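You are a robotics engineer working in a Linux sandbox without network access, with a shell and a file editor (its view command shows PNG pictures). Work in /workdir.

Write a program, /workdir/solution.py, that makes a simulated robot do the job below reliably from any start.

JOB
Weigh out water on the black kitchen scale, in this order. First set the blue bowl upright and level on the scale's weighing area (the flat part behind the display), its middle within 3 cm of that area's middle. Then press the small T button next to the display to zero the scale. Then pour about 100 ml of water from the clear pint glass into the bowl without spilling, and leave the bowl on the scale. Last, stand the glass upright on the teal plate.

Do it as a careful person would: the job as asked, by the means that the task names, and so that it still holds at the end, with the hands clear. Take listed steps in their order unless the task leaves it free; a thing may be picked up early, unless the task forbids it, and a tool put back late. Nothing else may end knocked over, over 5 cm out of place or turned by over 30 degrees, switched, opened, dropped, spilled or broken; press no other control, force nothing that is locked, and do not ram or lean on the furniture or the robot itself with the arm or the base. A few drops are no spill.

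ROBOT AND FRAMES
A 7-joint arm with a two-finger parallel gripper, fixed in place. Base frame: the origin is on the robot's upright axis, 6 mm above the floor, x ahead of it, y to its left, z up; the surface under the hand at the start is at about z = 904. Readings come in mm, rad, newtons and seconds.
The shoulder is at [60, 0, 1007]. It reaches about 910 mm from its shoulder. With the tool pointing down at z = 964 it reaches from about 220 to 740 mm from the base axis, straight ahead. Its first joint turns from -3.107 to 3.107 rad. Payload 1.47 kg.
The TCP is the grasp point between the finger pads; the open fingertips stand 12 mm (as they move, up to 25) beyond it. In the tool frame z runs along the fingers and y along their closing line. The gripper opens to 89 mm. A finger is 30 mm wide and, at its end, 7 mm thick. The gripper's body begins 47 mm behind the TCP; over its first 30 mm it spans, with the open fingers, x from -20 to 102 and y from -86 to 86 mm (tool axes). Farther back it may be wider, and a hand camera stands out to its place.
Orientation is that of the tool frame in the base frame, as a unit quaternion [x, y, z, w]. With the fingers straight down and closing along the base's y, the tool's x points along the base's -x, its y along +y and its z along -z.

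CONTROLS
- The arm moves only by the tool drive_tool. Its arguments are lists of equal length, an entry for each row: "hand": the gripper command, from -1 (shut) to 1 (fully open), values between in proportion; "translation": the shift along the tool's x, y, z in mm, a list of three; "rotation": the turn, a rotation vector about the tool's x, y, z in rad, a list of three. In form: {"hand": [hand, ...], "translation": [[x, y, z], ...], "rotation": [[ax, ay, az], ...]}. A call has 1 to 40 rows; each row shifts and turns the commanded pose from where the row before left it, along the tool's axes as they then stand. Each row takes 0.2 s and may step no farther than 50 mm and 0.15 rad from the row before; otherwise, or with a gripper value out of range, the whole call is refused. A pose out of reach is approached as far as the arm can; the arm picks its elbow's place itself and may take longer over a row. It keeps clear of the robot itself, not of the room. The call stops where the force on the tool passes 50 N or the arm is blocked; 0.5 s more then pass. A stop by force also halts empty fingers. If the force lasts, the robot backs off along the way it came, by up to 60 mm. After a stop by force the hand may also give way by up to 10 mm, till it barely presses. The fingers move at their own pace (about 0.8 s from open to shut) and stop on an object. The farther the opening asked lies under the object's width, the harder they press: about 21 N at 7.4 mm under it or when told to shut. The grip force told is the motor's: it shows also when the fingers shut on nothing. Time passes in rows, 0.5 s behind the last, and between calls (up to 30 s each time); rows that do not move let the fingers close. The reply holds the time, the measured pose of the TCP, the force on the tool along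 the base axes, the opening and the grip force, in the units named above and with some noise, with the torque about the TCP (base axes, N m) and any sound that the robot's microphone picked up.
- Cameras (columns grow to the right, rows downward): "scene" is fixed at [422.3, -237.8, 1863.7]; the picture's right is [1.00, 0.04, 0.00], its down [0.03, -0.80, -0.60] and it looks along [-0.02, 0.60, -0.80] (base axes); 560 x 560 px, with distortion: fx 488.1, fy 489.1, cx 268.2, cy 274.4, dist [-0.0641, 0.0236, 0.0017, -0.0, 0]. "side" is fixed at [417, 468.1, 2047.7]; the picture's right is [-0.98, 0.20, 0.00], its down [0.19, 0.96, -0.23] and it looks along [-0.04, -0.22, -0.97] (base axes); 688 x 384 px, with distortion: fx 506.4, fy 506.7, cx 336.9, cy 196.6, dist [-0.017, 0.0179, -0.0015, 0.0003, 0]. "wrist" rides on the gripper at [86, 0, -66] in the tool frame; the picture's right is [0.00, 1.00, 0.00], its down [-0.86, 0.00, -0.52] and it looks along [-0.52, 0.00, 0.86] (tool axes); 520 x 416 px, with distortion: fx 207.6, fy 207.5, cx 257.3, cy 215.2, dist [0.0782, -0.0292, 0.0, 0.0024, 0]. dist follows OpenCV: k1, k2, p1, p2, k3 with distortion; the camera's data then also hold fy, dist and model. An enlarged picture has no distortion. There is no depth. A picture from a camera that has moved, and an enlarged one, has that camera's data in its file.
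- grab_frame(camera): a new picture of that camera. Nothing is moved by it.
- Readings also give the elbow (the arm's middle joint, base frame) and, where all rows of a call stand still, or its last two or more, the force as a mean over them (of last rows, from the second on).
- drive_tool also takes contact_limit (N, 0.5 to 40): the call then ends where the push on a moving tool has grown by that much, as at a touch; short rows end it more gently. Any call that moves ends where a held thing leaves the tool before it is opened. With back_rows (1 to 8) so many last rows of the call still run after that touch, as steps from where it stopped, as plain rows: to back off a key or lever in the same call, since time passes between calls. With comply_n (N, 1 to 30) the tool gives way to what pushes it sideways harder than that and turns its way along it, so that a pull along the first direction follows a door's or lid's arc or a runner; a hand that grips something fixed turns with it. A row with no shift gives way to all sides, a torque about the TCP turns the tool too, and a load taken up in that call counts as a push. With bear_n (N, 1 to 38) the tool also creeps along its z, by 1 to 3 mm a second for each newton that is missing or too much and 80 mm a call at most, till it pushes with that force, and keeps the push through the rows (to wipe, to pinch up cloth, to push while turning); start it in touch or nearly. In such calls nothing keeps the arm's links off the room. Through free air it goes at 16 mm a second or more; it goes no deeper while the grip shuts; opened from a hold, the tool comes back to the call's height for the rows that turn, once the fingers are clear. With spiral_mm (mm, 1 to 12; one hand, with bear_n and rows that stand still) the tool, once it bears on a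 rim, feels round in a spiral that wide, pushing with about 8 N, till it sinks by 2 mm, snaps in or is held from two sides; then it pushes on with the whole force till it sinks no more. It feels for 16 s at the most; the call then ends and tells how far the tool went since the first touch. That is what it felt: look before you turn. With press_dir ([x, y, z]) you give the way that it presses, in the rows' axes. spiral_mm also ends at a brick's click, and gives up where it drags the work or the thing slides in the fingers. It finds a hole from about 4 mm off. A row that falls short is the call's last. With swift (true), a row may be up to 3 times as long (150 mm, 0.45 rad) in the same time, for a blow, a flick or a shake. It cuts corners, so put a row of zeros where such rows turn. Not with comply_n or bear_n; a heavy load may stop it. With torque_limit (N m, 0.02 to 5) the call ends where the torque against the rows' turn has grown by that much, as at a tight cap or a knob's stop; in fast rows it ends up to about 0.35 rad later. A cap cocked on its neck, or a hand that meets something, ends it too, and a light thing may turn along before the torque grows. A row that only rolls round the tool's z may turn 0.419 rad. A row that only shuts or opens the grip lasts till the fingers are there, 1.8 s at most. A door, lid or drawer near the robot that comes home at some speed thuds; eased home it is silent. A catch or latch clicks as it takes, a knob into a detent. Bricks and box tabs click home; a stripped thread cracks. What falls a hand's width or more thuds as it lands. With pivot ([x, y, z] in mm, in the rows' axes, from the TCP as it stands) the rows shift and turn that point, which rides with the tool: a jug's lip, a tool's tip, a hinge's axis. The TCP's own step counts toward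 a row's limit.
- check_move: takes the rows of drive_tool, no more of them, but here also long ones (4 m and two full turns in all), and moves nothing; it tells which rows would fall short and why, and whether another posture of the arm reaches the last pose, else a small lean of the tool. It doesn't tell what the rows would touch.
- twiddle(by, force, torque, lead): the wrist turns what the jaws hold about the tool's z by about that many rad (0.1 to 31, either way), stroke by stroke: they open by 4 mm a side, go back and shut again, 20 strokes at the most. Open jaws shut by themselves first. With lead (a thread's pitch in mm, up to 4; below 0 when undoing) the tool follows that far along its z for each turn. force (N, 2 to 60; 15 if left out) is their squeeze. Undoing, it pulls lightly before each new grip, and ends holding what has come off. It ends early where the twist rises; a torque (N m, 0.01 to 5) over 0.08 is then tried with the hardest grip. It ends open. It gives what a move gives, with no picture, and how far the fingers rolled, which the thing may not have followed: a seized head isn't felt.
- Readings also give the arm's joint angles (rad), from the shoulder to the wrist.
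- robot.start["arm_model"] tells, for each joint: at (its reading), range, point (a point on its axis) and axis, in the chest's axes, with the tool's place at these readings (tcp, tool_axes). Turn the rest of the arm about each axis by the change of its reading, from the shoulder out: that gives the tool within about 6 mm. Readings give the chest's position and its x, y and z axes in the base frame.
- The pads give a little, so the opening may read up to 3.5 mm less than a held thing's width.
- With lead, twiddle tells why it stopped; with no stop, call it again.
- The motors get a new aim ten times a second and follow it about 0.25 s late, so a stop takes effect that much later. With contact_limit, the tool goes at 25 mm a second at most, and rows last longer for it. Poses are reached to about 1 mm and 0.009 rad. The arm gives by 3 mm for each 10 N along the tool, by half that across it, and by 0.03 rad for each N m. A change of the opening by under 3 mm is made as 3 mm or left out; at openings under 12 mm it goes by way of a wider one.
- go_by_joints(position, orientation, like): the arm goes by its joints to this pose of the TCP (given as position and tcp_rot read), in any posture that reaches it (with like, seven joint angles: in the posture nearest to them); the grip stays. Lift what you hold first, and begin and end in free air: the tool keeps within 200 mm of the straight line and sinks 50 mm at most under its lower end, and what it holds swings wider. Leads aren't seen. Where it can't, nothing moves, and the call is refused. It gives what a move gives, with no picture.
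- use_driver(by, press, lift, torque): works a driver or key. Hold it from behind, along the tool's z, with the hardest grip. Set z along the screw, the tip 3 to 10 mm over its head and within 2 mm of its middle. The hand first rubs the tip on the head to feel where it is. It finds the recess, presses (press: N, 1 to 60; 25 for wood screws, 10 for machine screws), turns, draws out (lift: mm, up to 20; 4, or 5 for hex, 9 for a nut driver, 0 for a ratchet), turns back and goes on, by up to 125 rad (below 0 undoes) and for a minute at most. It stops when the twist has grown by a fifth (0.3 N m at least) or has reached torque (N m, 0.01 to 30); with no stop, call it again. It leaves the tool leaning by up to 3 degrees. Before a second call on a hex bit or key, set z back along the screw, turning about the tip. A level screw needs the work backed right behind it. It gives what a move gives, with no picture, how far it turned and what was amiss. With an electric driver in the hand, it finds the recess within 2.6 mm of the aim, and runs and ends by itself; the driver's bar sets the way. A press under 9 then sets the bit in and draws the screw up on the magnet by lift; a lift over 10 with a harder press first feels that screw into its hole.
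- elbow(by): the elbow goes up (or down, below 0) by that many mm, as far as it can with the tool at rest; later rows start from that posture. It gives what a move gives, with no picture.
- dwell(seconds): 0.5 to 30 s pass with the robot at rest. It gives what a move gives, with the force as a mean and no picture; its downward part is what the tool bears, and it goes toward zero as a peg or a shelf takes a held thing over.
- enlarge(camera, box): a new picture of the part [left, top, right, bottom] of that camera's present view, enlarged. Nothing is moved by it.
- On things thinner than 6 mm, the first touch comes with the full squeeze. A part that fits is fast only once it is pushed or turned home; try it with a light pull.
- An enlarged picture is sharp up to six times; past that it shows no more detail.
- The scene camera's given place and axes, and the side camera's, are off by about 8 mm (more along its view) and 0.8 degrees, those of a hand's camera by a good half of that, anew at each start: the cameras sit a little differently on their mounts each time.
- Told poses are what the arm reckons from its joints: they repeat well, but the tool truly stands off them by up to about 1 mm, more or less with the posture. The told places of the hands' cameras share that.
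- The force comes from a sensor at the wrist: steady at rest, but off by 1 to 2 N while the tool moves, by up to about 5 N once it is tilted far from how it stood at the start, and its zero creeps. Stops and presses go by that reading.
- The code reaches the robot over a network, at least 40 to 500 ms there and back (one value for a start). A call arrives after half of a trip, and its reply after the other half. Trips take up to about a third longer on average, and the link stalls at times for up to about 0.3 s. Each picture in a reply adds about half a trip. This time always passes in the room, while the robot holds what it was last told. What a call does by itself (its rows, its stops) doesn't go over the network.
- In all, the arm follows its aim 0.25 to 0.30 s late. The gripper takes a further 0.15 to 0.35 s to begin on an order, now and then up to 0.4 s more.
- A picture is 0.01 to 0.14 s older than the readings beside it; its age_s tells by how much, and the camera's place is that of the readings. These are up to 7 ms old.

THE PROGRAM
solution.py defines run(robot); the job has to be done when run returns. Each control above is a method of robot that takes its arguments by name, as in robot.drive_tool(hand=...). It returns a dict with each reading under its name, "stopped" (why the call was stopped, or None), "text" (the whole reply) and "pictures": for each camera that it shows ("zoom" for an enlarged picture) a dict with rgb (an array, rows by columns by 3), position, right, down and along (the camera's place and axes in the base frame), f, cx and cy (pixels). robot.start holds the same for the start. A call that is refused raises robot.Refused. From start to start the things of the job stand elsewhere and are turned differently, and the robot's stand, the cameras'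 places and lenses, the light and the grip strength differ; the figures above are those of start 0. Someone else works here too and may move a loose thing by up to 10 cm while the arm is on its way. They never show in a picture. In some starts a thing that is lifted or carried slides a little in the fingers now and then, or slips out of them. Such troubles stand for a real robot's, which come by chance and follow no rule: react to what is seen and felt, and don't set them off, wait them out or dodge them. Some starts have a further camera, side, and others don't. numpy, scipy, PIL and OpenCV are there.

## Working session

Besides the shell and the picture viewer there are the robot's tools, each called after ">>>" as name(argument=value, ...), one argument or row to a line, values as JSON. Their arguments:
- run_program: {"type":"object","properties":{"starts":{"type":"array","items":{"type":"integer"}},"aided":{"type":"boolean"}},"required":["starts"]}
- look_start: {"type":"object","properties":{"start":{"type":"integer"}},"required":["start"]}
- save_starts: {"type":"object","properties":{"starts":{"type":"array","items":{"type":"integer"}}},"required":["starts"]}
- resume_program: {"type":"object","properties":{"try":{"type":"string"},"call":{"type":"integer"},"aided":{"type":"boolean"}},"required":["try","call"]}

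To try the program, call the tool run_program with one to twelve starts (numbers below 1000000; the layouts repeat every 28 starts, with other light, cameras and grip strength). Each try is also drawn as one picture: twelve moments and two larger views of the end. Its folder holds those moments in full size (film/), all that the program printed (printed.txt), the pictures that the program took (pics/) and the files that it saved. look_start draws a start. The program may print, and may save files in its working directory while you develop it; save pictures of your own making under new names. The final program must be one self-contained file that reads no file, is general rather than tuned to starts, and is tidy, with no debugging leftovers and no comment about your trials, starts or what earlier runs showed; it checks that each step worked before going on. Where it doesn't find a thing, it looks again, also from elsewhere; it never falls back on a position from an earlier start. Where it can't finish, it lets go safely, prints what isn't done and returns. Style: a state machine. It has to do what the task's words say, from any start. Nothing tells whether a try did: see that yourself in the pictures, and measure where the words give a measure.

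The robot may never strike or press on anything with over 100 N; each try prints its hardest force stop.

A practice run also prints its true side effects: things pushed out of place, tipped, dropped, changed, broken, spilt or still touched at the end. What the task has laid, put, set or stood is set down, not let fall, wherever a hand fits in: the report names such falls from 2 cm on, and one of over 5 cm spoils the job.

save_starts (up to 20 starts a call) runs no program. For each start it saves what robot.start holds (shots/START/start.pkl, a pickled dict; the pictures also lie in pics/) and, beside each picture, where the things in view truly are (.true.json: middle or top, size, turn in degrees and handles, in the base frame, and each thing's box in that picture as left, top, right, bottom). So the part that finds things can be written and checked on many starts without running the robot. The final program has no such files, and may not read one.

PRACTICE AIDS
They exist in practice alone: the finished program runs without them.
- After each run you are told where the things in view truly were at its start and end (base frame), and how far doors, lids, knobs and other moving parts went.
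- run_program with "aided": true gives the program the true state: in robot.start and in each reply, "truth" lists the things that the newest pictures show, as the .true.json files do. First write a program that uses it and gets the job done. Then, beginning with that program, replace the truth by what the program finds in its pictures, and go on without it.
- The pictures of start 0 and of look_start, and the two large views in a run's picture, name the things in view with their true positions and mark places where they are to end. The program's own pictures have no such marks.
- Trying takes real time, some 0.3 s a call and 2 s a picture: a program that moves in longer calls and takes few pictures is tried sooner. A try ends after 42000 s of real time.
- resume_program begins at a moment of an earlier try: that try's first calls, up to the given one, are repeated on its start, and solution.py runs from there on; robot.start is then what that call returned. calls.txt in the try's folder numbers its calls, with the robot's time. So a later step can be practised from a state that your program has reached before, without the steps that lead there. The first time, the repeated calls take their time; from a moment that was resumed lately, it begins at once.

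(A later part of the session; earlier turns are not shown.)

```bash
cd /workdir && sed -n 1,520p solution.py
```

```text
"""Weigh out water: bowl onto the scale, tare, pour 100 ml, glass onto the plate.

Lengths are in mm, angles in rad, masses in g.  A pose is a pair (position, axes)
in the base frame; the place of a round thing is the middle of its foot.
"""
import collections
import copy
import itertools

import cv2
import numpy as np
from scipy import ndimage
from scipy.optimize import brentq, least_squares
from scipy.spatial.transform import Rotation

UP = np.array([0.0, 0.0, 1.0])
DEG = np.pi / 180
ROUGH_COUNTER_Z = 908.0

# Outlines of the round things: (height over the foot, radius).
BOWL = np.array([[0, 40], [22, 62], [45, 71], [70, 79.5]], float)
PLATE = np.array([[0, 55], [16, 94.5], [19, 94.5]], float)
GLASS = np.array([[0, 29.7], [148.5, 42.7]], float)
GLASS_INSIDE = np.array([[12, 28.5], [148.5, 40.3]], float)
GLASS_FACET = 36 * DEG          # to the touch the glass has flat sides, each this far round
GRIP_DEPTH = 5.0                # in the level hand the glass's axis lies this far behind the TCP
BOWL_WALL_LEAN = 20 * DEG
PLATE_FLOOR = 6.0

# The scale's top, from the middle of the weighing area: x to the right, y to the back.
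SCALE_HEIGHT = 18.0
SCALE_MIDDLE = np.array([0.0, -18.0, 0.0])
SCALE_HALF = np.array([85.0, 110.0])
DISPLAY = np.array([0.0, -104.0, 0.0])
DISPLAY_HALF = np.array([30.0, 12.0])
DISPLAY_COLOUR = np.array([0.94, 1.0, 0.96])
BUTTON = np.array([55.0, -104.0, 3.0])
LOGO = np.array([0.0, 69.0, 0.0])


class Trouble(Exception):
    """A step did not work; the text says what was seen or felt."""


# ---------------------------------------------------------------- geometry

def unit(v):
    return v / np.linalg.norm(v, axis=-1, keepdims=True)


def heading(angle):
    """The level unit vector (or vectors) at this angle from the base's x."""
    return np.stack([np.cos(angle), np.sin(angle), np.zeros_like(angle, float)], -1)


def turn(vector):
    return Rotation.from_rotvec(vector).as_matrix()


def turn_between(a, b):
    """The rotation vector, along the axes a, that takes the axes a to b."""
    return Rotation.from_matrix(a.T @ b).as_rotvec()


def axes_from(z, x):
    x = unit(x - z * (x @ z))
    return np.column_stack([x, np.cross(z, x), z])


def apart(a, b):
    """The level distance between two points."""
    return np.linalg.norm((a - b)[..., :2], axis=-1)


def radius_at(outline, height):
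    return np.interp(height, outline[:, 0], outline[:, 1])


def grid(xs, ys):
    x, y = np.meshgrid(xs, ys)
    return np.stack([x, y, np.zeros_like(x)], -1).astype(float)


class Scale:
    """The place of the scale: the middle of its weighing area, and its turn."""

    def __init__(self, pan, yaw):
        self.pan, self.yaw, self.axes = np.array(pan, float), yaw, turn(UP * yaw)

    @classmethod
    def from_display(cls, middle, yaw):
        return cls(middle - turn(UP * yaw) @ DISPLAY, yaw)

    def at(self, points):
        return self.pan + points @ self.axes.T


class Picture:
    """A picture with its camera, corrected for its colour cast and its mount (a shift and a turn)."""

    def __init__(self, data, mount=None, cast=1.0):
        self.data = data
        self.rgb = np.ascontiguousarray(np.asarray(data["rgb"]) / cast, np.float32)
        self.told = np.asarray(data["position"]), np.column_stack([data["right"], data["down"], data["along"]])
        self.position, self.axes = self.told if mount is None else self.on_mount(mount)
        self.focal = np.array([data["f"], data.get("fy", data["f"])])
        self.centre = np.array([data["cx"], data["cy"]])
        self.dist = np.array(data.get("dist", np.zeros(5)), float)
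        self.size = np.array(self.rgb.shape[1::-1])
        self.grey = self.rgb.mean(axis=2)

    def on_mount(self, mount):
        position, axes = self.told
        return position + axes @ mount[:3], axes @ turn(mount[3:])

    def remounted(self, mount):
        other = copy.copy(self)
        other.position, other.axes = self.on_mount(mount)
        return other

    def project(self, points):
        """Pixels of points; those far out of view land far outside the picture."""
        v = (points - self.position) @ self.axes
        depth = np.maximum(v[..., 2], 1e-3)
        x, y = v[..., 0] / depth, v[..., 1] / depth
        k1, k2, p1, p2, k3 = self.dist
        rr = x * x + y * y
        near = rr < 1.2 * np.sum((np.maximum(self.centre, self.size - self.centre) / self.focal) ** 2)
        gain = 1 + rr * (k1 + rr * (k2 + rr * k3))
        bent = np.stack([x * gain + 2 * p1 * x * y + p2 * (rr + 2 * x * x),
                         y * gain + p1 * (rr + 2 * y * y) + 2 * p2 * x * y], -1)
        return np.where(near[..., None], bent * self.focal + self.centre, -1e4)

    def rays(self, pixels):
        flat = (np.asarray(pixels, float).reshape(-1, 1, 2) - self.centre) / self.focal
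        flat = cv2.undistortPoints(flat, np.eye(3), self.dist).reshape(-1, 2)
        return unit(np.column_stack([flat, np.ones(len(flat))]) @ self.axes.T)

    def on_level(self, pixels, z):
        """Where the rays of these pixels come down to the height z."""
        rays = self.rays(pixels)
        return self.position + rays * (z - self.position[2]) / np.minimum(rays[:, 2:], -1e-3)

    def holds(self, pixels, margin=2):
        return np.all((pixels >= margin) & (pixels <= self.size - 1 - margin), axis=-1)

    def pixel_size(self, point):
        return np.linalg.norm(point - self.position) / self.focal[0]

    def black_out(self, points):
        """Takes the colour out of what a body with these corners covers."""
        pixels = self.project(points)
        cv2.fillConvexPoly(self.rgb, cv2.convexHull(pixels[self.holds(pixels, -200)].astype(np.int32)), (0, 0, 0))

    def grey_at(self, points):
        return sample(self.grey, self.project(points))

    def colour_at(self, points):
        """The median red, green and blue of points (..., n, 3)."""
        pixels = self.project(points)
        return np.array([np.median(sample(self.rgb[..., c], pixels), axis=-1) for c in range(3)])


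def sample(image, pixels):
    return ndimage.map_coordinates(image, [pixels[..., 1], pixels[..., 0]], order=1, mode="nearest")


def likeness(a, b):
    """Normalised correlation of two arrays."""
    a, b = a - a.mean(), b - b.mean()
    return float(np.sum(a * b) / (np.linalg.norm(a) * np.linalg.norm(b) + 1e-9))


def within_reach(points):
    distance = np.linalg.norm(points[..., :2], axis=-1)
    return (distance > 200) & (distance < 1080) & (points[..., 0] > -250)


# ---------------------------------------------------------------- seeing the scale

CORNER_SIGNS = np.array([[-1, 1], [1, 1], [1, -1], [-1, -1]])
DISPLAY_CORNERS = DISPLAY + np.column_stack([CORNER_SIGNS * DISPLAY_HALF, np.zeros(4)])
MOST_TINT = np.array([1.12, 1.0, 1.4])      # of the display's red, green and blue against its green
WASHED_OUT = 235.0                          # a display this bright may show no colour


def bright_oblongs(picture, z):
    """Yields (middle, turn) of bright patches at the height z that have the display's size."""
    for level in 40 * 1.17 ** np.arange(12):
        mask = (picture.grey > level).astype(np.uint8)
        for contour in cv2.findContours(mask, cv2.RETR_LIST, cv2.CHAIN_APPROX_SIMPLE)[0]:
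            hull = cv2.convexHull(contour)
            if cv2.contourArea(hull) < 50:
                continue
            flat = picture.on_level(hull, z)[:, :2].astype(np.float32)
            middle, (long, short), angle = cv2.minAreaRect(flat)
            if long < short:
                long, short, angle = short, long, angle + 90
            middle = np.array([*middle, z])
            if (50 < long < 70 and 17 < short < 31 and within_reach(middle)
                    and cv2.contourArea(flat) > 0.8 * long * short):
                yield middle, angle * DEG


def mark_contrast(picture, scale, mark):
    """How far a small white mark stands out from the dark top around it."""
    patch = picture.grey_at(scale.at(mark + grid(np.arange(-12, 13), np.arange(-12, 13))))
    patch = cv2.GaussianBlur(patch, (0, 0), 1.5)
    return float(patch[5:-5, 5:-5].max() - max(np.median(patch[0]), np.median(patch[-1])))


def colour_cast(picture, scale):
    """The tint that the camera gives to all it shows, as three factors, by the display's pale green."""
    tint = picture.colour_at(scale.at(DISPLAY + grid(np.arange(-27, 28), (-10, 10)).reshape(-1, 3))) / DISPLAY_COLOUR
    return tint / tint.mean()


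def find_scale(picture, z, facing=None):
    """The scale whose top is at the height z, by its display, button and logo; or None.

    With `facing`, it has to be turned roughly by that angle: the bowl hides the logo, and a drop can pass for a mark.
    """
    strip = grid(np.arange(-40, 41), np.arange(-19, 20))
    beyond = np.max(np.abs(strip[..., :2]) - DISPLAY_HALF, axis=-1)
    border, around = (beyond < -1) & (beyond > -4), beyond > 2
    best, best_score = None, 0.85
    for middle, angle in bright_oblongs(picture, z):
        for yaw in (angle, angle + np.pi):
            if facing is not None and np.cos(yaw - facing) < 0.3:
                continue
            scale = Scale.from_display(middle, yaw)
            points = scale.at(DISPLAY + strip)
            patch = picture.grey_at(points)
            bright, dark = np.median(patch[border]), np.median(patch[around])
            colour = picture.colour_at(points[border])
            red, green, blue = colour / (picture.colour_at(points[around]) + 1)
            greenish = green > (red + blue) / 2 and np.all(colour <= colour[1] * MOST_TINT)
            if bright < 1.45 * dark or not (greenish or bright > WASHED_OUT):
                continue
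            shape = likeness(patch[border | around], border[border | around].astype(float))
            marks = np.maximum([mark_contrast(picture, scale, m) for m in (BUTTON, LOGO)], 0) / max(bright - dark, 60)
            score = shape + 0.3 * np.tanh(marks / 0.3).sum()
            if shape > 0.7 and score > best_score:
                best, best_score = scale, score
    return best


def display_corners(picture, scale):
    """The pixels of the display's four corners, from its edges; None if they are not clear."""
    across = np.arange(-3, 3.01, 0.1)
    lines = []
    for a, b in zip(DISPLAY_CORNERS, np.roll(DISPLAY_CORNERS, -1, axis=0)):
        out = unit((a + b) / 2 - DISPLAY)
        share = np.linspace(0.08, 0.92, 40)
        points = a + share[:, None, None] * (b - a) + across[:, None] * out
        fall = -ndimage.gaussian_filter1d(picture.grey_at(scale.at(points)), 3, axis=1, order=1)
        offset = across[np.argmax(fall, axis=1)]
        ends = least_squares(lambda e: e[0] + (e[1] - e[0]) * share - offset,
                             [np.median(offset)] * 2, loss="cauchy", f_scale=0.2)
        if np.mean(np.abs(ends.fun) < 0.5) < 0.5:
            return None
        lines.append(np.cross(a + out * ends.x[0] + UP, b + out * ends.x[1] + UP))
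    corners = np.cross(np.roll(lines, 1, axis=0), lines)
    pixels = picture.project(scale.at(corners / corners[:, 2:] - UP))
    return pixels if picture.holds(pixels).all() else None


def logo_pixel(picture, scale):
    """The pixel of the middle of the logo at the back of the scale, or None."""
    points = scale.at(LOGO + grid(np.arange(-32, 32, 0.25), np.arange(-14, 14, 0.25)))
    if not picture.holds(picture.project(points)).all():
        return None
    patch = cv2.morphologyEx(picture.grey_at(points), cv2.MORPH_TOPHAT, np.ones((45, 45), np.uint8))
    weight = np.maximum(patch - 0.35 * patch.max(), 0)
    if patch.max() < 25 or weight[[0, -1]].any() or weight[:, [0, -1]].any():
        return None
    return picture.project(np.tensordot(weight, points, 2) / weight.sum())


def measure_scale(picture, z, facing=None):
    """The scale and the pixels of its display's corners, or None."""
    scale = find_scale(picture, z, facing)
    pixels = display_corners(picture, scale) if scale else None
    if pixels is None:
        return None
    corners = picture.on_level(pixels, z)
    along = CORNER_SIGNS[:, 0] @ corners
    return Scale.from_display(corners.mean(axis=0), np.arctan2(along[1], along[0])), pixels


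# ---------------------------------------------------------------- reading the display

DIGIT_ROWS = (
    "..++++-....-+++.....+##+-....+##+-......-#+...+++++++...-###+..-++###++..-+##++....++++-..",
    ".+#####-..+##-+....######+..######+.....###-..######+..+#####+.-#######-.###+##+..######..",
    "-##-.+##..#++#+...-##-.-##.-#+..-##....+###+..##.......##-.-++......-##.-##..-##.--+..--+.",
    "-##...##..-.+##-...--..-##......-##...-#+++-..##......-++...........##-.-##-.-##-+#+..-##+",
    "+##...##+...+##-.......+##....--##+...++.+#+.-#####+..-#+-#++-.....+##...+##++#+.+##..-##+",
    "+##...##+...-##-......+##-....####...+#-.+#+.-###+###.+#######....-##-....#####-.-##+-+##+",
    "+##...##+...-##-.....+##-.....-+###--#+..+#+..--..-##++##-.-##+...+##....##+--##-.+######+",
    "-##...##-...+##-....###-.........##++##++###+......##+-##...##+...##+...+##...###..----##+",
    ".##-.-##-...-##-...+##.....-##...##++########-+-...##+-##-..##+..-##-...+##...###.--..-##-",
    ".+#+-+##..--+##+---##+----.-##+++##-.....+#+.+##--+##-.###-+##-..+##....-##+.-##--##+-##+.",
    ".-#####-.-########+#######-.-#####+......+#+..+#####+..-#####+...+##.....-#####+..+#####-.",
    "...+++....---------+++++++....-+--.......---...-+++.....--+--....---.......-+--....-++-...",
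)
DIGITS = np.hsplit(np.array([[".-+#".index(c) for c in row] for row in DIGIT_ROWS], np.float32), 10)
TYPE_SIZES = {1: 85.0, 2: 85.0, 3: 79.3}    # by the count of digits, on a display 240 px wide


def read_digit(ink, left, top, width, height):
    """The digit in this cell of the display, or None if none fits clearly."""
    cell = grid((np.arange(9) + 0.5) * width / 9 + left, (np.arange(12) + 0.5) * height / 12 + top)[..., :2]
    looks = [sample(ink, cell - 0.5 + shift) for shift in itertools.product((-1.5, 0, 1.5), repeat=2)]
    fits = np.array([max(likeness(look, digit) for look in looks) for digit in DIGITS])
    second, first = np.sort(fits)[-2:]
    return int(np.argmax(fits)) if first > 0.82 and first > second + 0.03 else None


def read_display(picture, corners):
    """The grams that the display shows, or None."""
    frame = np.float32([[0, 0], [240, 0], [240, 96], [0, 96]]) - 0.5
    flat = cv2.warpPerspective(picture.grey, cv2.getPerspectiveTransform(np.float32(corners), frame), (240, 96))
    flat = cv2.GaussianBlur(flat, (0, 0), 1)
    ink = 1 - flat / (cv2.morphologyEx(flat, cv2.MORPH_CLOSE, np.ones((25, 25))) + 1e-3)
    ink = cv2.GaussianBlur(ink / np.maximum(cv2.dilate(ink, np.ones((11, 11))), 0.25), (0, 0), 1.5)
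    for count, size in TYPE_SIZES.items():
        pitch, space = 0.556 * size, 0.278 * size
        left = 120 - (count * pitch + space + 0.611 * size) / 2
        right = left + count * pitch
        blanks = ink[20:70, int(left) - 14:int(left)], ink[20:70, int(right) + 2:int(right + space) - 2]
        digits = [read_digit(ink, left + i * pitch, 48 - 0.47 * size, pitch, 0.74 * size) for i in range(count)]
        if None not in digits and max(blank.mean() for blank in blanks) < 0.3:
            return int("".join(map(str, digits)))
    return None


# ---------------------------------------------------------------- seeing the bowl and the plate

ROUND_SEEN = 0.38               # the least share of an outline that counts as the thing


def colour_patches(picture, hues, saturation):
    """Yields the edge pixels of each sizeable patch of a colour (hues in degrees), without and with its gloss."""
    smooth = cv2.GaussianBlur(picture.rgb, (0, 0), 0.8)
    hue, sat, value = cv2.split(cv2.cvtColor(smooth, cv2.COLOR_RGB2HSV))
    chroma = sat * value * ((hue > hues[0]) & (hue < hues[1]))
    seeds = ndimage.binary_opening((chroma > 16) & (sat > saturation), iterations=2)
    labels, count = ndimage.label(seeds)
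    for label in 1 + np.flatnonzero(np.bincount(labels.ravel(), minlength=count + 1)[1:] > 250):
        core = labels == label
        vivid = chroma > 0.45 * np.median(chroma[core])
        for patch in (core, ndimage.binary_propagation(core, mask=vivid & (sat > 0.7 * saturation))):
            patch = ndimage.binary_dilation(patch, iterations=3) & vivid
            contours = cv2.findContours(patch.astype(np.uint8), cv2.RETR_EXTERNAL, cv2.CHAIN_APPROX_NONE)[0]
            yield max(contours, key=len).reshape(-1, 2).astype(float)


def outline_gaps(picture, rays, outline, feet):
    """By how many pixels each ray passes outside a round thing that stands at each of `feet`."""
    heights = np.linspace(outline[0, 0], outline[-1, 0], 7)
    drop = np.minimum(rays[:, 2], -1e-3)
    gaps = []
    for height, radius in zip(heights, radius_at(outline, heights)):
        length = (feet[..., None, 2] + height - picture.position[2]) / drop
        off = picture.position[:2] + rays[:, :2] * length[..., None] - feet[..., None, :2]
        distance = np.linalg.norm(off, axis=-1) + 1e-6
        slope = np.sum(off * rays[:, :2], axis=-1) / distance / drop
        gaps.append((distance - radius) / np.hypot(1, slope) / np.abs(length) * picture.focal[0])
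    return np.min(gaps, axis=0) + 0.5


def find_round(picture, outline, hues, saturation, z):
    """The foot of a coloured round thing on the level z, or None."""
    best, best_share = None, ROUND_SEEN
    top = outline[-1, 0]
    edges = [edge[picture.holds(edge)] for edge in colour_patches(picture, hues, saturation)]
    for edge in edges:
        if len(edge) < 40:
            continue
        edge = edge[::max(1, len(edge) // 150)]
        flat = picture.on_level(edge, z + top)
        foot = np.median(flat, axis=0) - UP * top
        if not within_reach(foot):
            continue
        rays = picture.rays(edge)
        size = picture.pixel_size(foot)
        for span, step in ((90, 9), (9, 2)):
            feet = foot + grid(*[np.arange(-span, span + 1, step)] * 2).reshape(-1, 3)
            gaps = outline_gaps(picture, rays, outline, feet) / max(1.5, step / size)
            foot = feet[np.argmin(np.sum(np.clip(gaps, -1, 1.3) ** 2, axis=1))]
        fit = least_squares(lambda xy: outline_gaps(picture, rays, outline, np.append(xy, z)),
                            foot[:2], loss="cauchy", f_scale=0.7)
        foot, slack = np.append(fit.x, z), max(1.5, 2.5 / size)
        every = np.vstack(edges)
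        fitting = np.abs(outline_gaps(picture, picture.rays(every), outline, foot)) < slack
        seen = every[fitting] - picture.project(foot + UP * top * 0.7)
        share = len(set(np.floor(np.arctan2(seen[:, 1], seen[:, 0]) / (10 * DEG)) % 36)) / 36
        if np.mean(fit.fun > 4 * slack) < 0.2 and share > best_share:
            best, best_share = foot, share
    return best


def find_bowl(picture, z):
    return find_round(picture, BOWL, (205, 250), 0.35, z)


def find_plate(picture, z):
    return find_round(picture, PLATE, (160, 202), 0.2, z)


# ---------------------------------------------------------------- seeing the glass

HALF_RING = np.linspace(-1.35, 1.35, 12)
GLASS_SEEN = 0.43               # the least score that counts as a glass
AS_EXPECTED = 0.08              # added to the score of a glass that stands just where it was thought to
PAD_REACH = 16.5                # the pads touch the tapering glass this far over the TCP


class Edges:
    """The slopes of a picture's whiteness at one blur, to be read along drawn curves."""

    def __init__(self, picture, blur):
        self.picture = picture
        light = np.log(picture.rgb.min(axis=2) + 20)
        self.slopes = [ndimage.gaussian_filter(light, blur, order=o) * blur for o in ((0, 1), (1, 0))]

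    def along(self, curve, signed=False):
        """How well edges follow a curve (..., n, 3), from about 0 to 1.

        With `signed`, only edges count that are brighter on the curve's left.
        """
        pixels = self.picture.project(curve)
        way = unit(np.gradient(pixels, axis=-2) + 1e-9)
        gx, gy = (sample(s, pixels) for s in self.slopes)
        across, lengthwise = gx * way[..., 1] - gy * way[..., 0], gx * way[..., 0] + gy * way[..., 1]
        fit = ((across if signed else np.abs(across)) - np.abs(lengthwise)) / (np.hypot(gx, gy) + 0.03)
        return np.mean(np.maximum(fit, -0.2) * self.picture.holds(pixels), axis=-1)


def on_glass(feet, angles, heights, outline=GLASS):
    """Points on the wall of glasses that stand at `feet`."""
    heights = np.asarray(heights, float)
    ring = heading(angles) * radius_at(outline, heights)[..., None]
    return feet[..., None, :] + ring + heights[..., None] * UP


def glass_flanks(feet, eye):
    """The angle of the wall's side that faces the eye, and from there to its two flanks."""
    to_eye = eye - feet
    widening = (GLASS[1, 1] - GLASS[0, 1]) / GLASS[1, 0]
    cosine = (GLASS[0, 1] + widening * to_eye[..., 2]) / (apart(eye, feet) + 1e-6)
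    return np.arctan2(to_eye[..., 1], to_eye[..., 0])[..., None], np.arccos(np.clip(cosine, 0, 1))[..., None]


def glass_looks(picture, feet):
    """From -1 to about 0.5: how far there is pale, colourless water at each of `feet`."""
    front, _ = glass_flanks(feet, picture.position)
    arc = np.linspace(-1, 1, 7)
    water = picture.colour_at(on_glass(feet, front + 0.8 * arc, [24], GLASS_INSIDE)) + 10
    wall = picture.colour_at(on_glass(feet, front + np.pi + 2.3 * arc, [110])) + 10
    ground = picture.colour_at(feet[..., None, :] + 45 * heading(front + arc)) + 10
    paler = [np.clip(np.log(water.min(axis=0) / other.min(axis=0)) / 0.25, -1, 1) for other in (wall, ground)]
    tint = np.minimum(np.log(water.max(axis=0) / water.min(axis=0)) / 0.4, 1)
    return (np.mean(paler, axis=0) - tint) / 2


def glass_score(edges, feet):
    """How well the water's pale body, the darker flanks over it and the rim fit a glass at each of `feet`."""
    front, flank = glass_flanks(feet, edges.picture.position)
    score = 0.3 * edges.along(on_glass(feet, front + HALF_RING, GLASS_INSIDE[:1, 0], GLASS_INSIDE), signed=True)
    for side, half in ((-1, 0), (1, np.pi)):
        wet = on_glass(feet, front + side * flank, np.linspace(14, 38, 5)[::side], GLASS_INSIDE)
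        waist = on_glass(feet, front + side * flank, np.linspace(45, 80, 5))
        dry = on_glass(feet, front + side * flank, np.linspace(85, 142, 7)[::-side])
        score += 0.07 * edges.along(wet, signed=True) + 0.05 * edges.along(waist)
        score += 0.1 * edges.along(dry) + 0.04 * edges.along(dry, signed=True)
        score += 0.09 * edges.along(on_glass(feet, front + half + HALF_RING, GLASS[1:, 0]))
    return score + 0.11 * glass_looks(edges.picture, feet)


def guess_glass(pictures, z, ruled_out):
    """The place on the level z where these pictures together show a glass best, or None."""
    feet = grid(np.arange(-250, 1050, 6), np.arange(-1050, 1050, 6)) + UP * z
    possible = within_reach(feet) & np.all([apart(feet, place) > 70 for place in ruled_out], axis=0)
    votes = np.zeros(feet.shape[:2])
    for picture in pictures:
        shown = possible & picture.holds(picture.project(feet + UP * 70))
        if shown.any():
            scores = np.zeros_like(votes)
            scores[shown] = glass_score(Edges(picture, 1.0), feet[shown])
            votes += np.maximum(ndimage.maximum_filter(scores, 5) - 0.3, 0)
    return feet.reshape(-1, 3)[np.argmax(ndimage.uniform_filter(votes, 5))] if votes.max() > 0.1 else None


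def find_glass(picture, near, span=120):
    """The foot of the glass that stands about `near`, on the same level; or None."""
    feet = near + grid(*[np.arange(-span, span + 1, 3)] * 2).reshape(-1, 3)
    feet = feet[picture.holds(picture.project(feet + UP * 70)) & (apart(feet, picture.position) > 70)]
    if not len(feet):
        return None
    coarse, fine = (Edges(picture, max(0.8, blur / picture.pixel_size(near))) for blur in (2.2, 1.3))
    scores = glass_score(coarse, feet)
    best, best_score = None, GLASS_SEEN
    for _ in range(5):
        foot = feet[np.argmax(scores)]
        scores[apart(feet, foot) < 15] -= 1
        about = foot + grid(*[np.arange(-4, 4.1, 0.5)] * 2).reshape(-1, 3)
        local = glass_score(fine, about)
        foot = about[np.argmax(local)]
        score = local.max() + AS_EXPECTED * (apart(foot, near) < 5)
        if score > best_score:
            best, best_score = foot, score
    return best


def heights_held_at(opening):
    """How far over the glass's foot the TCP is at this opening: with the pads on its edges, and on its flats."""
    radii = opening / 2 / np.array([1, np.cos(GLASS_FACET / 2)])
    return np.interp(radii, GLASS[:, 1], GLASS[:, 0]) - PAD_REACH
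```

```bash
cd /workdir && sed -n 520,1000p solution.py
```

```text
    return np.interp(radii, GLASS[:, 1], GLASS[:, 0]) - PAD_REACH


def glass_in_hand(picture, tool, least, most):
    """How far over its foot the glass is held and how askew, by its rim and flanks; None if they are not seen.

    A pitch about the fingers' closing line counts half, since it hardly changes a pour.
    """
    rim, heights = -UP * GLASS[1, 0], np.linspace(100, 145, 16)
    arcs = [(-0.8, 0.8, GLASS_INSIDE), (-0.8, 0.8, GLASS), (1.0, 2.4, GLASS), (2.4, 3.9, GLASS), (3.9, 5.3, GLASS)]
    curves = [on_glass(rim, np.full(16, side * 48 * DEG), heights) for side in (-1, 1)]
    curves += [on_glass(rim, np.linspace(a, b, 16), GLASS[1:, 0], outline) for a, b, outline in arcs]
    curves = np.array(curves)[..., ::-1] * [1, 1, -1]       # along the tool's axes, angle 0 toward the camera
    eye = (picture.position - tool[0]) @ tool[1]

    def fits(edges, guesses):
        """Scores guesses: the rim's middle in the tool's frame, and the glass's pitch and roll in degrees."""
        leans = turn(np.insert(guesses[:, 3:], 0, 0, axis=1) * DEG)
        points = guesses[:, None, None, :3] + curves @ leans.transpose(0, 2, 1)[:, None]
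        edge_on = np.sum((eye - guesses[:, :3]) * leans[:, :, 0], axis=1) < 3       # any one line fits such a rim
        unlikely = 0.006 * np.abs(guesses[:, 3:]).sum(axis=1) + 0.1 * edge_on
        return edges.along(tool[0] + points @ tool[1].T).mean(axis=1) - unlikely

    coarse, fine = Edges(picture, 3.0), Edges(picture, 1.3)
    steps, found = np.array(list(itertools.product((-1, 0, 1), repeat=5))), []
    for pitch, roll in itertools.product((-4, 0, 4, 8), (-3, 0, 3)):
        guesses = np.array(list(itertools.product(GLASS[1, 0] - np.arange(least, most, 1.5), roll + np.arange(-3, 4, 2),
                                                  np.arange(-9, 8, 1.5) - GRIP_DEPTH - pitch, [pitch], [roll])))
        scores = fits(coarse, guesses)
        for _ in range(1 if pitch or roll else 4):
            guess = guesses[np.argmax(scores)]
            scores[np.abs(guesses - guess).max(axis=1) < 2.5] = -1
            for edges, size in ((coarse, 0.7), (fine, 0.7), (fine, 0.5), (fine, 0.5), (fine, 0.3)):
                local = fits(edges, guess + size * steps)
                guess = guess + size * steps[np.argmax(local)]
            found.append((local.max(), GLASS[1, 0] - guess[0], np.abs(guess[3:] / [2, 1]).max() * DEG))
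    score, height, skew = max(found)
    return (height, skew) if score > 0.3 else None


# ---------------------------------------------------------------- the water

SLICE = 0.1
SLICE_HEIGHTS = np.arange(GLASS_INSIDE[0, 0] + SLICE / 2, GLASS_INSIDE[1, 0], SLICE)
SLICE_RADII = radius_at(GLASS_INSIDE, SLICE_HEIGHTS)
RIM_UNDERSIDE = 147.0


def water_line(picture, foot):
    """(clearness, height) of the water line in a glass that is seen from its side."""
    front, _ = glass_flanks(foot, picture.position)
    heights, angles = np.arange(0, 160, 0.1), np.linspace(-1.1, 1.1, 80)
    wall = picture.grey_at(on_glass(foot, front + angles, heights[:, None], GLASS_INSIDE))
    rise = 5 * ndimage.gaussian_filter1d(np.log(wall + 20), 5, axis=0, order=1)

    def lowest_edge(slopes, low, high):
        strength = np.median(slopes, axis=1) * ((heights > low) & (heights < high))
        clear = (strength > 0.03) & (strength == ndimage.maximum_filter1d(strength, 15))
        return (strength[clear][0], heights[clear][0]) if clear.any() else (0.0, (low + high) / 2)

    floor = GLASS_INSIDE[0, 0]
    bottom, line = lowest_edge(rise, floor - 4, floor + 4), lowest_edge(-rise, 20, 135)
    rim = lowest_edge(rise[:, np.abs(angles) > 0.6], RIM_UNDERSIDE - 4.5, RIM_UNDERSIDE + 4.5)
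    return bottom[0] * line[0], np.interp(line[1], [bottom[1], rim[1]], [floor, RIM_UNDERSIDE])


def water_in_glass(picture, foot):
    """The ml in a glass that stands about on this foot, or None if no water line shows."""
    feet = foot + grid(*[(-1.5, 0, 1.5)] * 2).reshape(-1, 3)
    clearness, height = max(water_line(picture, place) for place in feet)
    if not clearness:
        return None
    return np.sum(np.pi * SLICE_RADII[SLICE_HEIGHTS < height] ** 2) * SLICE / 1000


def water_kept(tilt):
    """The ml that the glass holds at this tilt when it is full to its lip."""
    top, lip = GLASS_INSIDE[1]
    dry = np.clip((lip - (top - SLICE_HEIGHTS) / np.tan(tilt)) / SLICE_RADII, -1, 1)
    return np.sum(SLICE_RADII ** 2 * (np.arccos(dry) - dry * np.sqrt(1 - dry ** 2))) * SLICE / 1000


def tilt_that_keeps(volume):
    low, high = 10 * DEG, 88 * DEG
    volume = np.clip(volume, water_kept(high) + 1, water_kept(low) - 1)
    return brentq(lambda tilt: water_kept(tilt) - volume, low, high)


# ---------------------------------------------------------------- the arm

ROW_TIME = 0.2
FULL_OPENING = 89.0
SHUT_TIP = 25.0                 # from the TCP to the shut fingertips
FROM_ABOVE = np.array([0.0, 0.0, 0.0, 1.6, 0.0, 1.3, -1.2])      # joint angles, facing straight ahead
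FROM_THE_SIDE = np.array([-0.4, 0.2, 0.0, 2.0, 1.9, 1.2, -2.0])
MAST = np.array([-98.0, 177.0, 0.0])                             # the pole on the robot's own stand


class Linkage:
    """The arm's kinematics, from the model that the robot tells."""

    def __init__(self, start):
        model, chest = start["arm_model"], np.array(start["chest position"])
        self.zero, self.limits = np.array(model["at"]), np.array(model["range"]) + [0.12, -0.12]
        self.limits[3] = 0.62, 2.85     # the elbow neither stretched nor folded up
        self.points, self.directions = np.array(model["point"]) + chest, unit(np.array(model["axis"]))
        self.tcp, self.tool = np.array(model["tcp"]) + chest, np.array(model["tool_axes"]).T
        self.shoulder = self.points[0]

    def bearing(self, point):
        return np.arctan2(*(point - self.shoulder)[1::-1])

    def chain(self, angles):
        """The tool's pose, and a point and the direction of each joint's axis."""
        axes, shift, points, directions = np.eye(3), np.zeros(3), [], []
        steps = turn(self.directions * (angles - self.zero)[:, None])
        for point, direction, step in zip(self.points, self.directions, steps):
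            points.append(axes @ point + shift)
            directions.append(axes @ direction)
            shift, axes = shift + axes @ (point - step @ point), axes @ step
        return (axes @ self.tcp + shift, axes @ self.tool), np.array(points), np.array(directions)

    def solve(self, pose, posture):
        """Joint angles for a pose, elbow up and near this posture; None if out of reach."""
        angles = posture + np.eye(7)[0] * self.bearing(pose[0])
        ease = np.array([1, 1, 0.05, 1, 1, 1, 1])
        for _ in range(40):
            (position, axes), points, directions = self.chain(angles)
            miss = np.concatenate([(pose[0] - position) / 300, axes @ turn_between(axes, pose[1])])
            if np.linalg.norm(miss) < 2e-3:
                return angles if apart(points[2:4], MAST).min() > 135 else None
            slopes = np.vstack([np.cross(directions, position - points).T / 300, directions.T]) * ease
            step = ease * (slopes.T @ np.linalg.solve(slopes @ slopes.T + 1e-3 * np.eye(6), miss))
            angles = np.clip(angles + step * min(1, 0.4 / np.abs(step).max()), *self.limits.T)
        return None

    def balls(self, angles):
        """Balls (x, y, z, radius) that cover the wrist and the forearm."""
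        (position, axes), points, directions = self.chain(angles)
        elbow, wrist = points[3], points[5]
        middles = [wrist + side * directions[5] for side in (-45, 0, 45)]
        middles += [(wrist + position - 200 * axes[:, 2]) / 2]
        forearm = np.linspace(wrist, elbow, 6)[1:]
        return np.vstack([np.column_stack([middles, [52] * 4]), np.column_stack([forearm, [70] * 5])])


def hand_balls(pose, opening):
    """Balls (x, y, z, radius) that cover the fingers, the gripper and its camera."""
    tip, half = SHUT_TIP - 13 * (opening / FULL_OPENING) ** 2, opening / 2
    balls = [(86, 0, -70, 24), (60, 0, -100, 18), (0, 0, -160, 42), (0, 0, -200, 45), (0, 0, -245, 47)]
    for side in (-1, 1):
        balls += [(x, side * (half + 5), tip - back, 7) for x in (-8, 8) for back in (7, 20, 33, 46)]
        balls += [(0, side * (half + 18), tip - 58, 16), (0, side * (half + 29), tip - 78, 16)]
        balls += [(x, side * 32, -74, 22) for x in (-15, 15)]
        balls += [(0, side * 16, z, 39) for z in (-95, -125)]
    balls = np.array(balls, float)
    return np.column_stack([pose[0] + balls[:, :3] @ pose[1].T, balls[:, 3]])


def glass_balls(pose, grip_height):
    """Points (x, y, z, 0) on the wall of the glass in the hand."""
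    angles, heights = np.meshgrid(np.arange(0, 360, 30) * DEG, np.linspace(*GLASS[:, 0], 12))
    wall = on_glass(np.array([-GRIP_DEPTH, 0, -grip_height]), angles.ravel(), heights.ravel())
    return np.column_stack([pose[0] + wall[:, ::-1] @ pose[1].T, np.zeros(len(wall))])


def gap_to_round(balls, foot, outline):
    """The least room between any of the balls and a round thing."""
    heights = np.linspace(0, outline[-1, 0], 15)
    aside = np.maximum(apart(balls[:, :3], foot)[:, None] - radius_at(outline, heights), 0)
    return np.min(np.hypot(aside, balls[:, 2:3] - foot[2] - heights) - balls[:, 3:])


def gap_to_scale(balls, scale):
    local = (balls[:, :3] - scale.at(SCALE_MIDDLE)) @ scale.axes
    outside = np.maximum(np.column_stack([np.abs(local[:, :2]) - SCALE_HALF, local[:, 2]]), 0)
    return np.min(np.linalg.norm(outside, axis=1) - balls[:, 3])


def shifted(pose, by):
    return pose[0] + by, pose[1]


def raised_to(pose, z):
    return shifted(pose, UP * max(0.0, z - pose[0][2]))


def backed(pose, by):
    return shifted(pose, -by * pose[1][:, 2])


def between(a, b, shares):
    twist = turn_between(a[1], b[1])
    return [(a[0] + s * (b[0] - a[0]), a[1] @ turn(s * twist)) for s in shares]


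class Arm:
    """Moves in base-frame poses, and keeps the newest readings."""

    def __init__(self, robot):
        self.robot, self.linkage, self.hand = robot, Linkage(robot.start), 1.0
        self.note(robot.start)

    def note(self, reply):
        """Keeps a reply's readings; an orientation that the joints contradict gives way to theirs."""
        self.angles, self.opening = np.array(reply["joint angles"]), reply["gripper_width"]
        told, by_joints = Rotation.from_quat(reply["tcp_rot"]).as_matrix(), self.linkage.chain(self.angles)[0][1]
        agree = np.linalg.norm(turn_between(told, by_joints)) < 0.015
        self.pose = np.array(reply["position"], float), told if agree else by_joints
        return reply["stopped"]

    def rows(self, poses):
        steps = list(zip([self.pose, *poses], poses))
        return {"hand": [self.hand] * len(steps),
                "translation": [(a[1].T @ (b[0] - a[0])).tolist() for a, b in steps],
                "rotation": [turn_between(a[1], b[1]).tolist() for a, b in steps]}

    def follow(self, poses, touch=None):
        """Goes through the poses, one a row.  With `touch` (N), tells whether a touch ended it."""
        options = {"contact_limit": touch} if touch else {}
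        for first in range(0, len(poses), 40):
            stopped = self.note(self.robot.drive_tool(**self.rows(poses[first:first + 40]), **options))
            if stopped and touch and "as much as was asked" in stopped:
                return True
            if stopped:
                raise Trouble(stopped)
        position, axes = poses[-1]
        if np.linalg.norm(self.pose[0] - position) > 12 or np.linalg.norm(turn_between(self.pose[1], axes)) > 0.06:
            raise Trouble("the hand fell short of its aim")
        return False

    def line(self, pose, speed, rate):
        """Poses along a straight line that start and end softly (speed in mm/s, rate in rad/s)."""
        seconds = max(np.linalg.norm(pose[0] - self.pose[0]) / speed,
                      np.linalg.norm(turn_between(self.pose[1], pose[1])) / rate)
        pace = np.concatenate([[0.3, 0.7], np.ones(max(0, int(np.ceil(seconds / ROW_TIME)) - 2)), [0.7, 0.3]])
        return between(self.pose, pose, np.cumsum(pace) / pace.sum())

    def move(self, pose, speed=200.0, rate=0.65, touch=None):
        return self.follow(self.line(pose, speed, rate), touch)

    def swing(self, pose, angles):
        """Goes by the joints, in free air."""
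        try:
            stopped = self.note(self.robot.go_by_joints(
                position=pose[0].tolist(), orientation=Rotation.from_matrix(pose[1]).as_quat().tolist(),
                like=angles.tolist()))
        except self.robot.Refused:
            lowest = min(self.pose[0][2], pose[0][2])
            count = int(np.abs(angles - self.angles).sum() / 0.06) + 2
            way = [self.linkage.chain(a)[0] for a in np.linspace(self.angles, angles, count)]
            stopped = self.follow([raised_to(p, lowest) for p in way] + [pose])
        if stopped:
            raise Trouble(stopped)

    def set_opening(self, opening, wait=True):
        self.hand = float(np.clip(2 * opening / FULL_OPENING - 1, -1, 1))
        if wait:
            self.follow([self.pose] * 3)


# ---------------------------------------------------------------- the cameras

MOUNT_DOUBT = {"wrist": np.array([4.0] * 3 + [0.5 * DEG] * 3), "fixed": np.array([8.0, 8.0, 15.0] + [0.8 * DEG] * 3)}


def view_of_marks(picture, rough):
    """(picture, points on the scale's top, their pixels) for a roughly known scale, or None."""
    found = measure_scale(picture, rough.pan[2]) if picture else None
    if not found or np.cos(found[0].yaw - rough.yaw) < 0.5:
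        return None
    scale, pixels = found
    logo = logo_pixel(picture, scale)
    if logo is None:
        return picture, DISPLAY_CORNERS, pixels
    return picture, np.vstack([DISPLAY_CORNERS, LOGO]), np.vstack([pixels, logo])


def mark_misses(view, mount, scale):
    """By how many mm the marks of a view (picture, points, pixels) miss those of the scale."""
    picture, points, pixels = view
    picture = picture.remounted(mount)
    return ((picture.project(scale.at(points)) - pixels) * picture.pixel_size(scale.pan)).ravel()


class Eyes:
    """Takes pictures, and corrects them for each camera's colour cast and how it truly sits on its mount."""

    def __init__(self, robot):
        self.robot = robot
        self.first = dict(robot.start["pictures"])
        self.fixed = [name for name in self.first if name != "wrist"]
        self.mounts, self.casts = {}, {}

    def corrected(self, camera, data):
        return Picture(data, self.mounts.get(camera), self.casts.get(camera, 1.0))

    def take(self, camera):
        return self.corrected(camera, self.robot.grab_frame(camera=camera)["pictures"][camera])

    def take_all(self):
        return [self.take(camera) for camera in (*self.fixed, "wrist")]

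    def trusted(self):
        """The cameras whose mounts are known, the wrist's first."""
        return list(self.mounts)

    def close_up(self, camera, points, margin, whole=None):
        """An enlarged picture of these points and `margin` mm around; None if out of view."""
        if whole is None:
            whole = self.take(camera) if camera == "wrist" else self.corrected(camera, self.first[camera])
        pixels = whole.project(points)
        if not whole.holds(pixels).all():
            return None
        margin /= whole.pixel_size(points[0])
        box = np.clip([pixels.min(axis=0) - margin, pixels.max(axis=0) + margin], 0, whole.size)
        data = self.robot.enlarge(camera=camera, box=box.round().astype(int).ravel().tolist())["pictures"]["zoom"]
        return self.corrected(camera, data)

    def fit_wrist(self, views, scale):
        """Finds the wrist camera's mount and the scale's place from views of its marks."""
        if len(views) < 3:
            raise Trouble("the scale's display is not seen clearly")

        def misses(x):
            seen = [mark_misses(view, x[:6], Scale(x[6:9], x[9])) for view in views]
            return np.concatenate([*seen, 0.3 * x[:6] / MOUNT_DOUBT["wrist"]])
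        fit = least_squares(misses, [*np.zeros(6), *scale.pan, scale.yaw], x_scale="jac")
        if np.abs(fit.fun).max() > 3:
            raise Trouble("the views of the scale do not agree")
        scale = Scale(fit.x[6:9], fit.x[9])
        self.trust("wrist", fit.x[:6], views[0], scale)
        return scale

    def fit_fixed(self, camera, view, scale):
        """Finds a fixed camera's mount from its view of the scale, whose place is known."""
        fit = least_squares(lambda x: np.concatenate([mark_misses(view, x, scale), 0.3 * x / MOUNT_DOUBT["fixed"]]),
                            np.zeros(6), x_scale="jac")
        if np.abs(fit.fun).max() < 1.5:
            self.trust(camera, fit.x, view, scale)

    def trust(self, camera, mount, view, scale):
        self.mounts[camera], self.casts[camera] = mount, colour_cast(Picture(view[0].data, mount), scale)


# ---------------------------------------------------------------- poses of the hand

Grip = collections.namedtuple("Grip", "height pitch short")     # of the TCP: over the glass's foot, before its axis
LEVEL_GRIP = Grip(70.0, 0.0, -GRIP_DEPTH)   # to pour with
STEEP_GRIP = Grip(85.0, 20 * DEG, 13.0)     # to reach over the bowl with
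BOWL_OPENING = 36.0
BOWL_CLEARANCE = 22.0           # the carried bowl's foot passes this high over the scale
LIP_SHORT = 15.0                # the lip stays this far short of the bowl's middle
POUR_RATE = 8 * DEG             # per second, while the water runs
POUR_HOLD = 0.8                 # seconds at the last tilt
POUR_LAG = 4.8 * DEG            # the water stands this much over the lip when the hold ends
TOP_UP_GAIN = 1.0 * DEG         # a second hold lets the water sink this much farther
GRIP_DOUBT = 0.6 * DEG          # a freshly gripped glass sits this true in the hand


def leaning(bearing, lean, camera_side):
    """Tool axes that point down, and by `lean` toward `bearing`; the camera toward `camera_side`."""
    upright = axes_from(-UP, heading(camera_side))
    return turn(heading(bearing - np.pi / 2) * lean) @ upright


def level(bearing):
    """Tool axes that point toward `bearing`, the camera on top; a hair under level, clear of gimbal lock."""
    return axes_from(unit(heading(bearing) - 0.01 * UP), UP)


def bearing_of(pose):
    return np.arctan2(pose[1][1, 2], pose[1][0, 2])


def glass_grip(foot, bearing, grip):
    """The pose that points toward `bearing` and holds the glass upright on this foot."""
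    return foot + UP * grip.height - heading(bearing) * grip.short, level(bearing) @ turn([0, -grip.pitch, 0])


def bowl_grip(foot, bearing, slant=0.0):
    """The pose that pinches the bowl's wall, on the side that faces away from `bearing`; a slant reaches farther."""
    along_wall, axes = (leaning(bearing, BOWL_WALL_LEAN + more, bearing + np.pi / 2) for more in (0, slant))
    top, radius = BOWL[-1]
    return foot + UP * top - heading(bearing) * (radius - 2) + 18 * along_wall[:, 2], axes


def button_press(button, axes):
    """The pose in which the lowest edge of the shut fingertips touches the button."""
    lowest = np.append(-np.tanh(axes[2, :2] / 0.08) * [11, 3], SHUT_TIP)
    return button - axes @ lowest, axes


def pouring_pose(bowl, bearing, grip_height, tilt):
    """The lowest clear pose that holds the glass at this tilt with its lip over the bowl."""
    axes = level(bearing) @ turn(UP * tilt)
    lip = bowl + UP * (BOWL[-1, 0] + 15) - level(bearing)[:, 1] * LIP_SHORT
    pose = lip - axes @ [GLASS[1, 0] - grip_height, GLASS[1, 1], -GRIP_DEPTH], axes
    balls = np.vstack([hand_balls(pose, 2 * radius_at(GLASS, grip_height + 15)), glass_balls(pose, grip_height)])
    margin, lift = np.interp(tilt, [15 * DEG, 50 * DEG], [35, 10]), 0.0
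    while (lack := margin - gap_to_round(balls, bowl - UP * lift, BOWL)) > 0.2:
        lift += lack
    return shifted(pose, UP * lift)


def pouring_tilts(first, onset, last):
    """The tilt in each row of one pour: up to where water runs, evenly on, a hold, and briskly back."""
    tilts = [first]
    while tilts[-1] < last:
        rate = np.interp(tilts[-1], [onset - 8 * DEG, onset - 2 * DEG], [20 * DEG, POUR_RATE])
        tilts.append(tilts[-1] + rate * ROW_TIME)
    forth = np.interp(tilts[1:], [first, tilts[-1]], [first, last])
    return [*forth, *[last] * round(POUR_HOLD / ROW_TIME), *np.arange(last - 4 * DEG, first - 6 * DEG, -6 * DEG)]


# ---------------------------------------------------------------- knowing the way about

FREE_AIR = 250.0                # over the counter, the TCP is clear of everything
ENOUGH_ROOM = 25.0
OUTLINES = {"bowl": BOWL, "glass": GLASS, "plate": PLATE}
VIEWS = {"scale": (0, 240, 15), "bowl": (60, 210, 15), "plate": (0, 300, 30), "glass": (70, 240, 45)}


class Workplace:
    """What stands where on the counter, how to look for it, and how to get about among it."""

    def __init__(self, robot):
        self.arm, self.eyes = Arm(robot), Eyes(robot)
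        self.linkage, self.posture = self.arm.linkage, FROM_ABOVE
        self.counter, self.scale = ROUGH_COUNTER_Z, None
        self.places = {}
        self.held = None
        self.whim, self.dice = 0.0, np.random.default_rng(0)    # to choose otherwise where a trouble recurs

    def room(self, balls, ignore=()):
        """The least room between the balls and the things on the counter."""
        gaps = [gap_to_scale(balls, self.scale) if name == "scale" else gap_to_round(balls, place, OUTLINES[name])
                for name, place in self.places.items() if name not in (*ignore, self.held)]
        return min(gaps, default=np.inf)

    def choose(self, options, posture, opening, ignore=(), least=3.0):
        """Of options (cost, poses), the poses within reach that leave most room at least cost."""
        options = [(cost + self.whim * self.dice.random(), poses) for cost, poses in options]
        rooms = [min(self.room(hand_balls(pose, opening), ignore) for pose in poses) for _, poses in options]
        merits = [min(room, ENOUGH_ROOM) - cost for room, (cost, _) in zip(rooms, options)]
        best, best_merit = None, -np.inf
        for index in np.argsort(merits)[::-1]:
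            (cost, poses), room = options[index], min(rooms[index], ENOUGH_ROOM)
            if merits[index] <= best_merit:
                break
            for pose in poses:
                angles = self.linkage.solve(pose, posture) if room >= least else None
                room = -np.inf if angles is None else min(room, self.room(self.linkage.balls(angles)))
            if room >= least and room - cost > best_merit:
                best, best_merit = poses, room - cost
        if best is None:
            raise Trouble("there is no clear way for the hand")
        return best

    def in_free_air(self, pose, posture):
        """A pose in free air over this one, and its joint angles."""
        raised = raised_to(pose, self.counter + FREE_AIR)
        for inward in (0, 40, 80, 120, -40):
            over = shifted(raised, -inward * heading(self.linkage.bearing(pose[0])))
            angles = self.linkage.solve(over, posture)
            if angles is not None:
                return over, angles
        return raised, None

    def rise(self):
        if self.arm.pose[0][2] < self.counter + FREE_AIR - 15:
            self.arm.move(self.in_free_air(self.arm.pose, self.posture)[0])

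    def travel_over(self, pose, posture):
        """Takes the empty hand through free air to over a pose."""
        over, angles = self.in_free_air(pose, posture)
        if angles is None:
            raise Trouble("the place is out of reach")
        self.rise()
        self.arm.swing(over, angles)
        self.posture = posture
```

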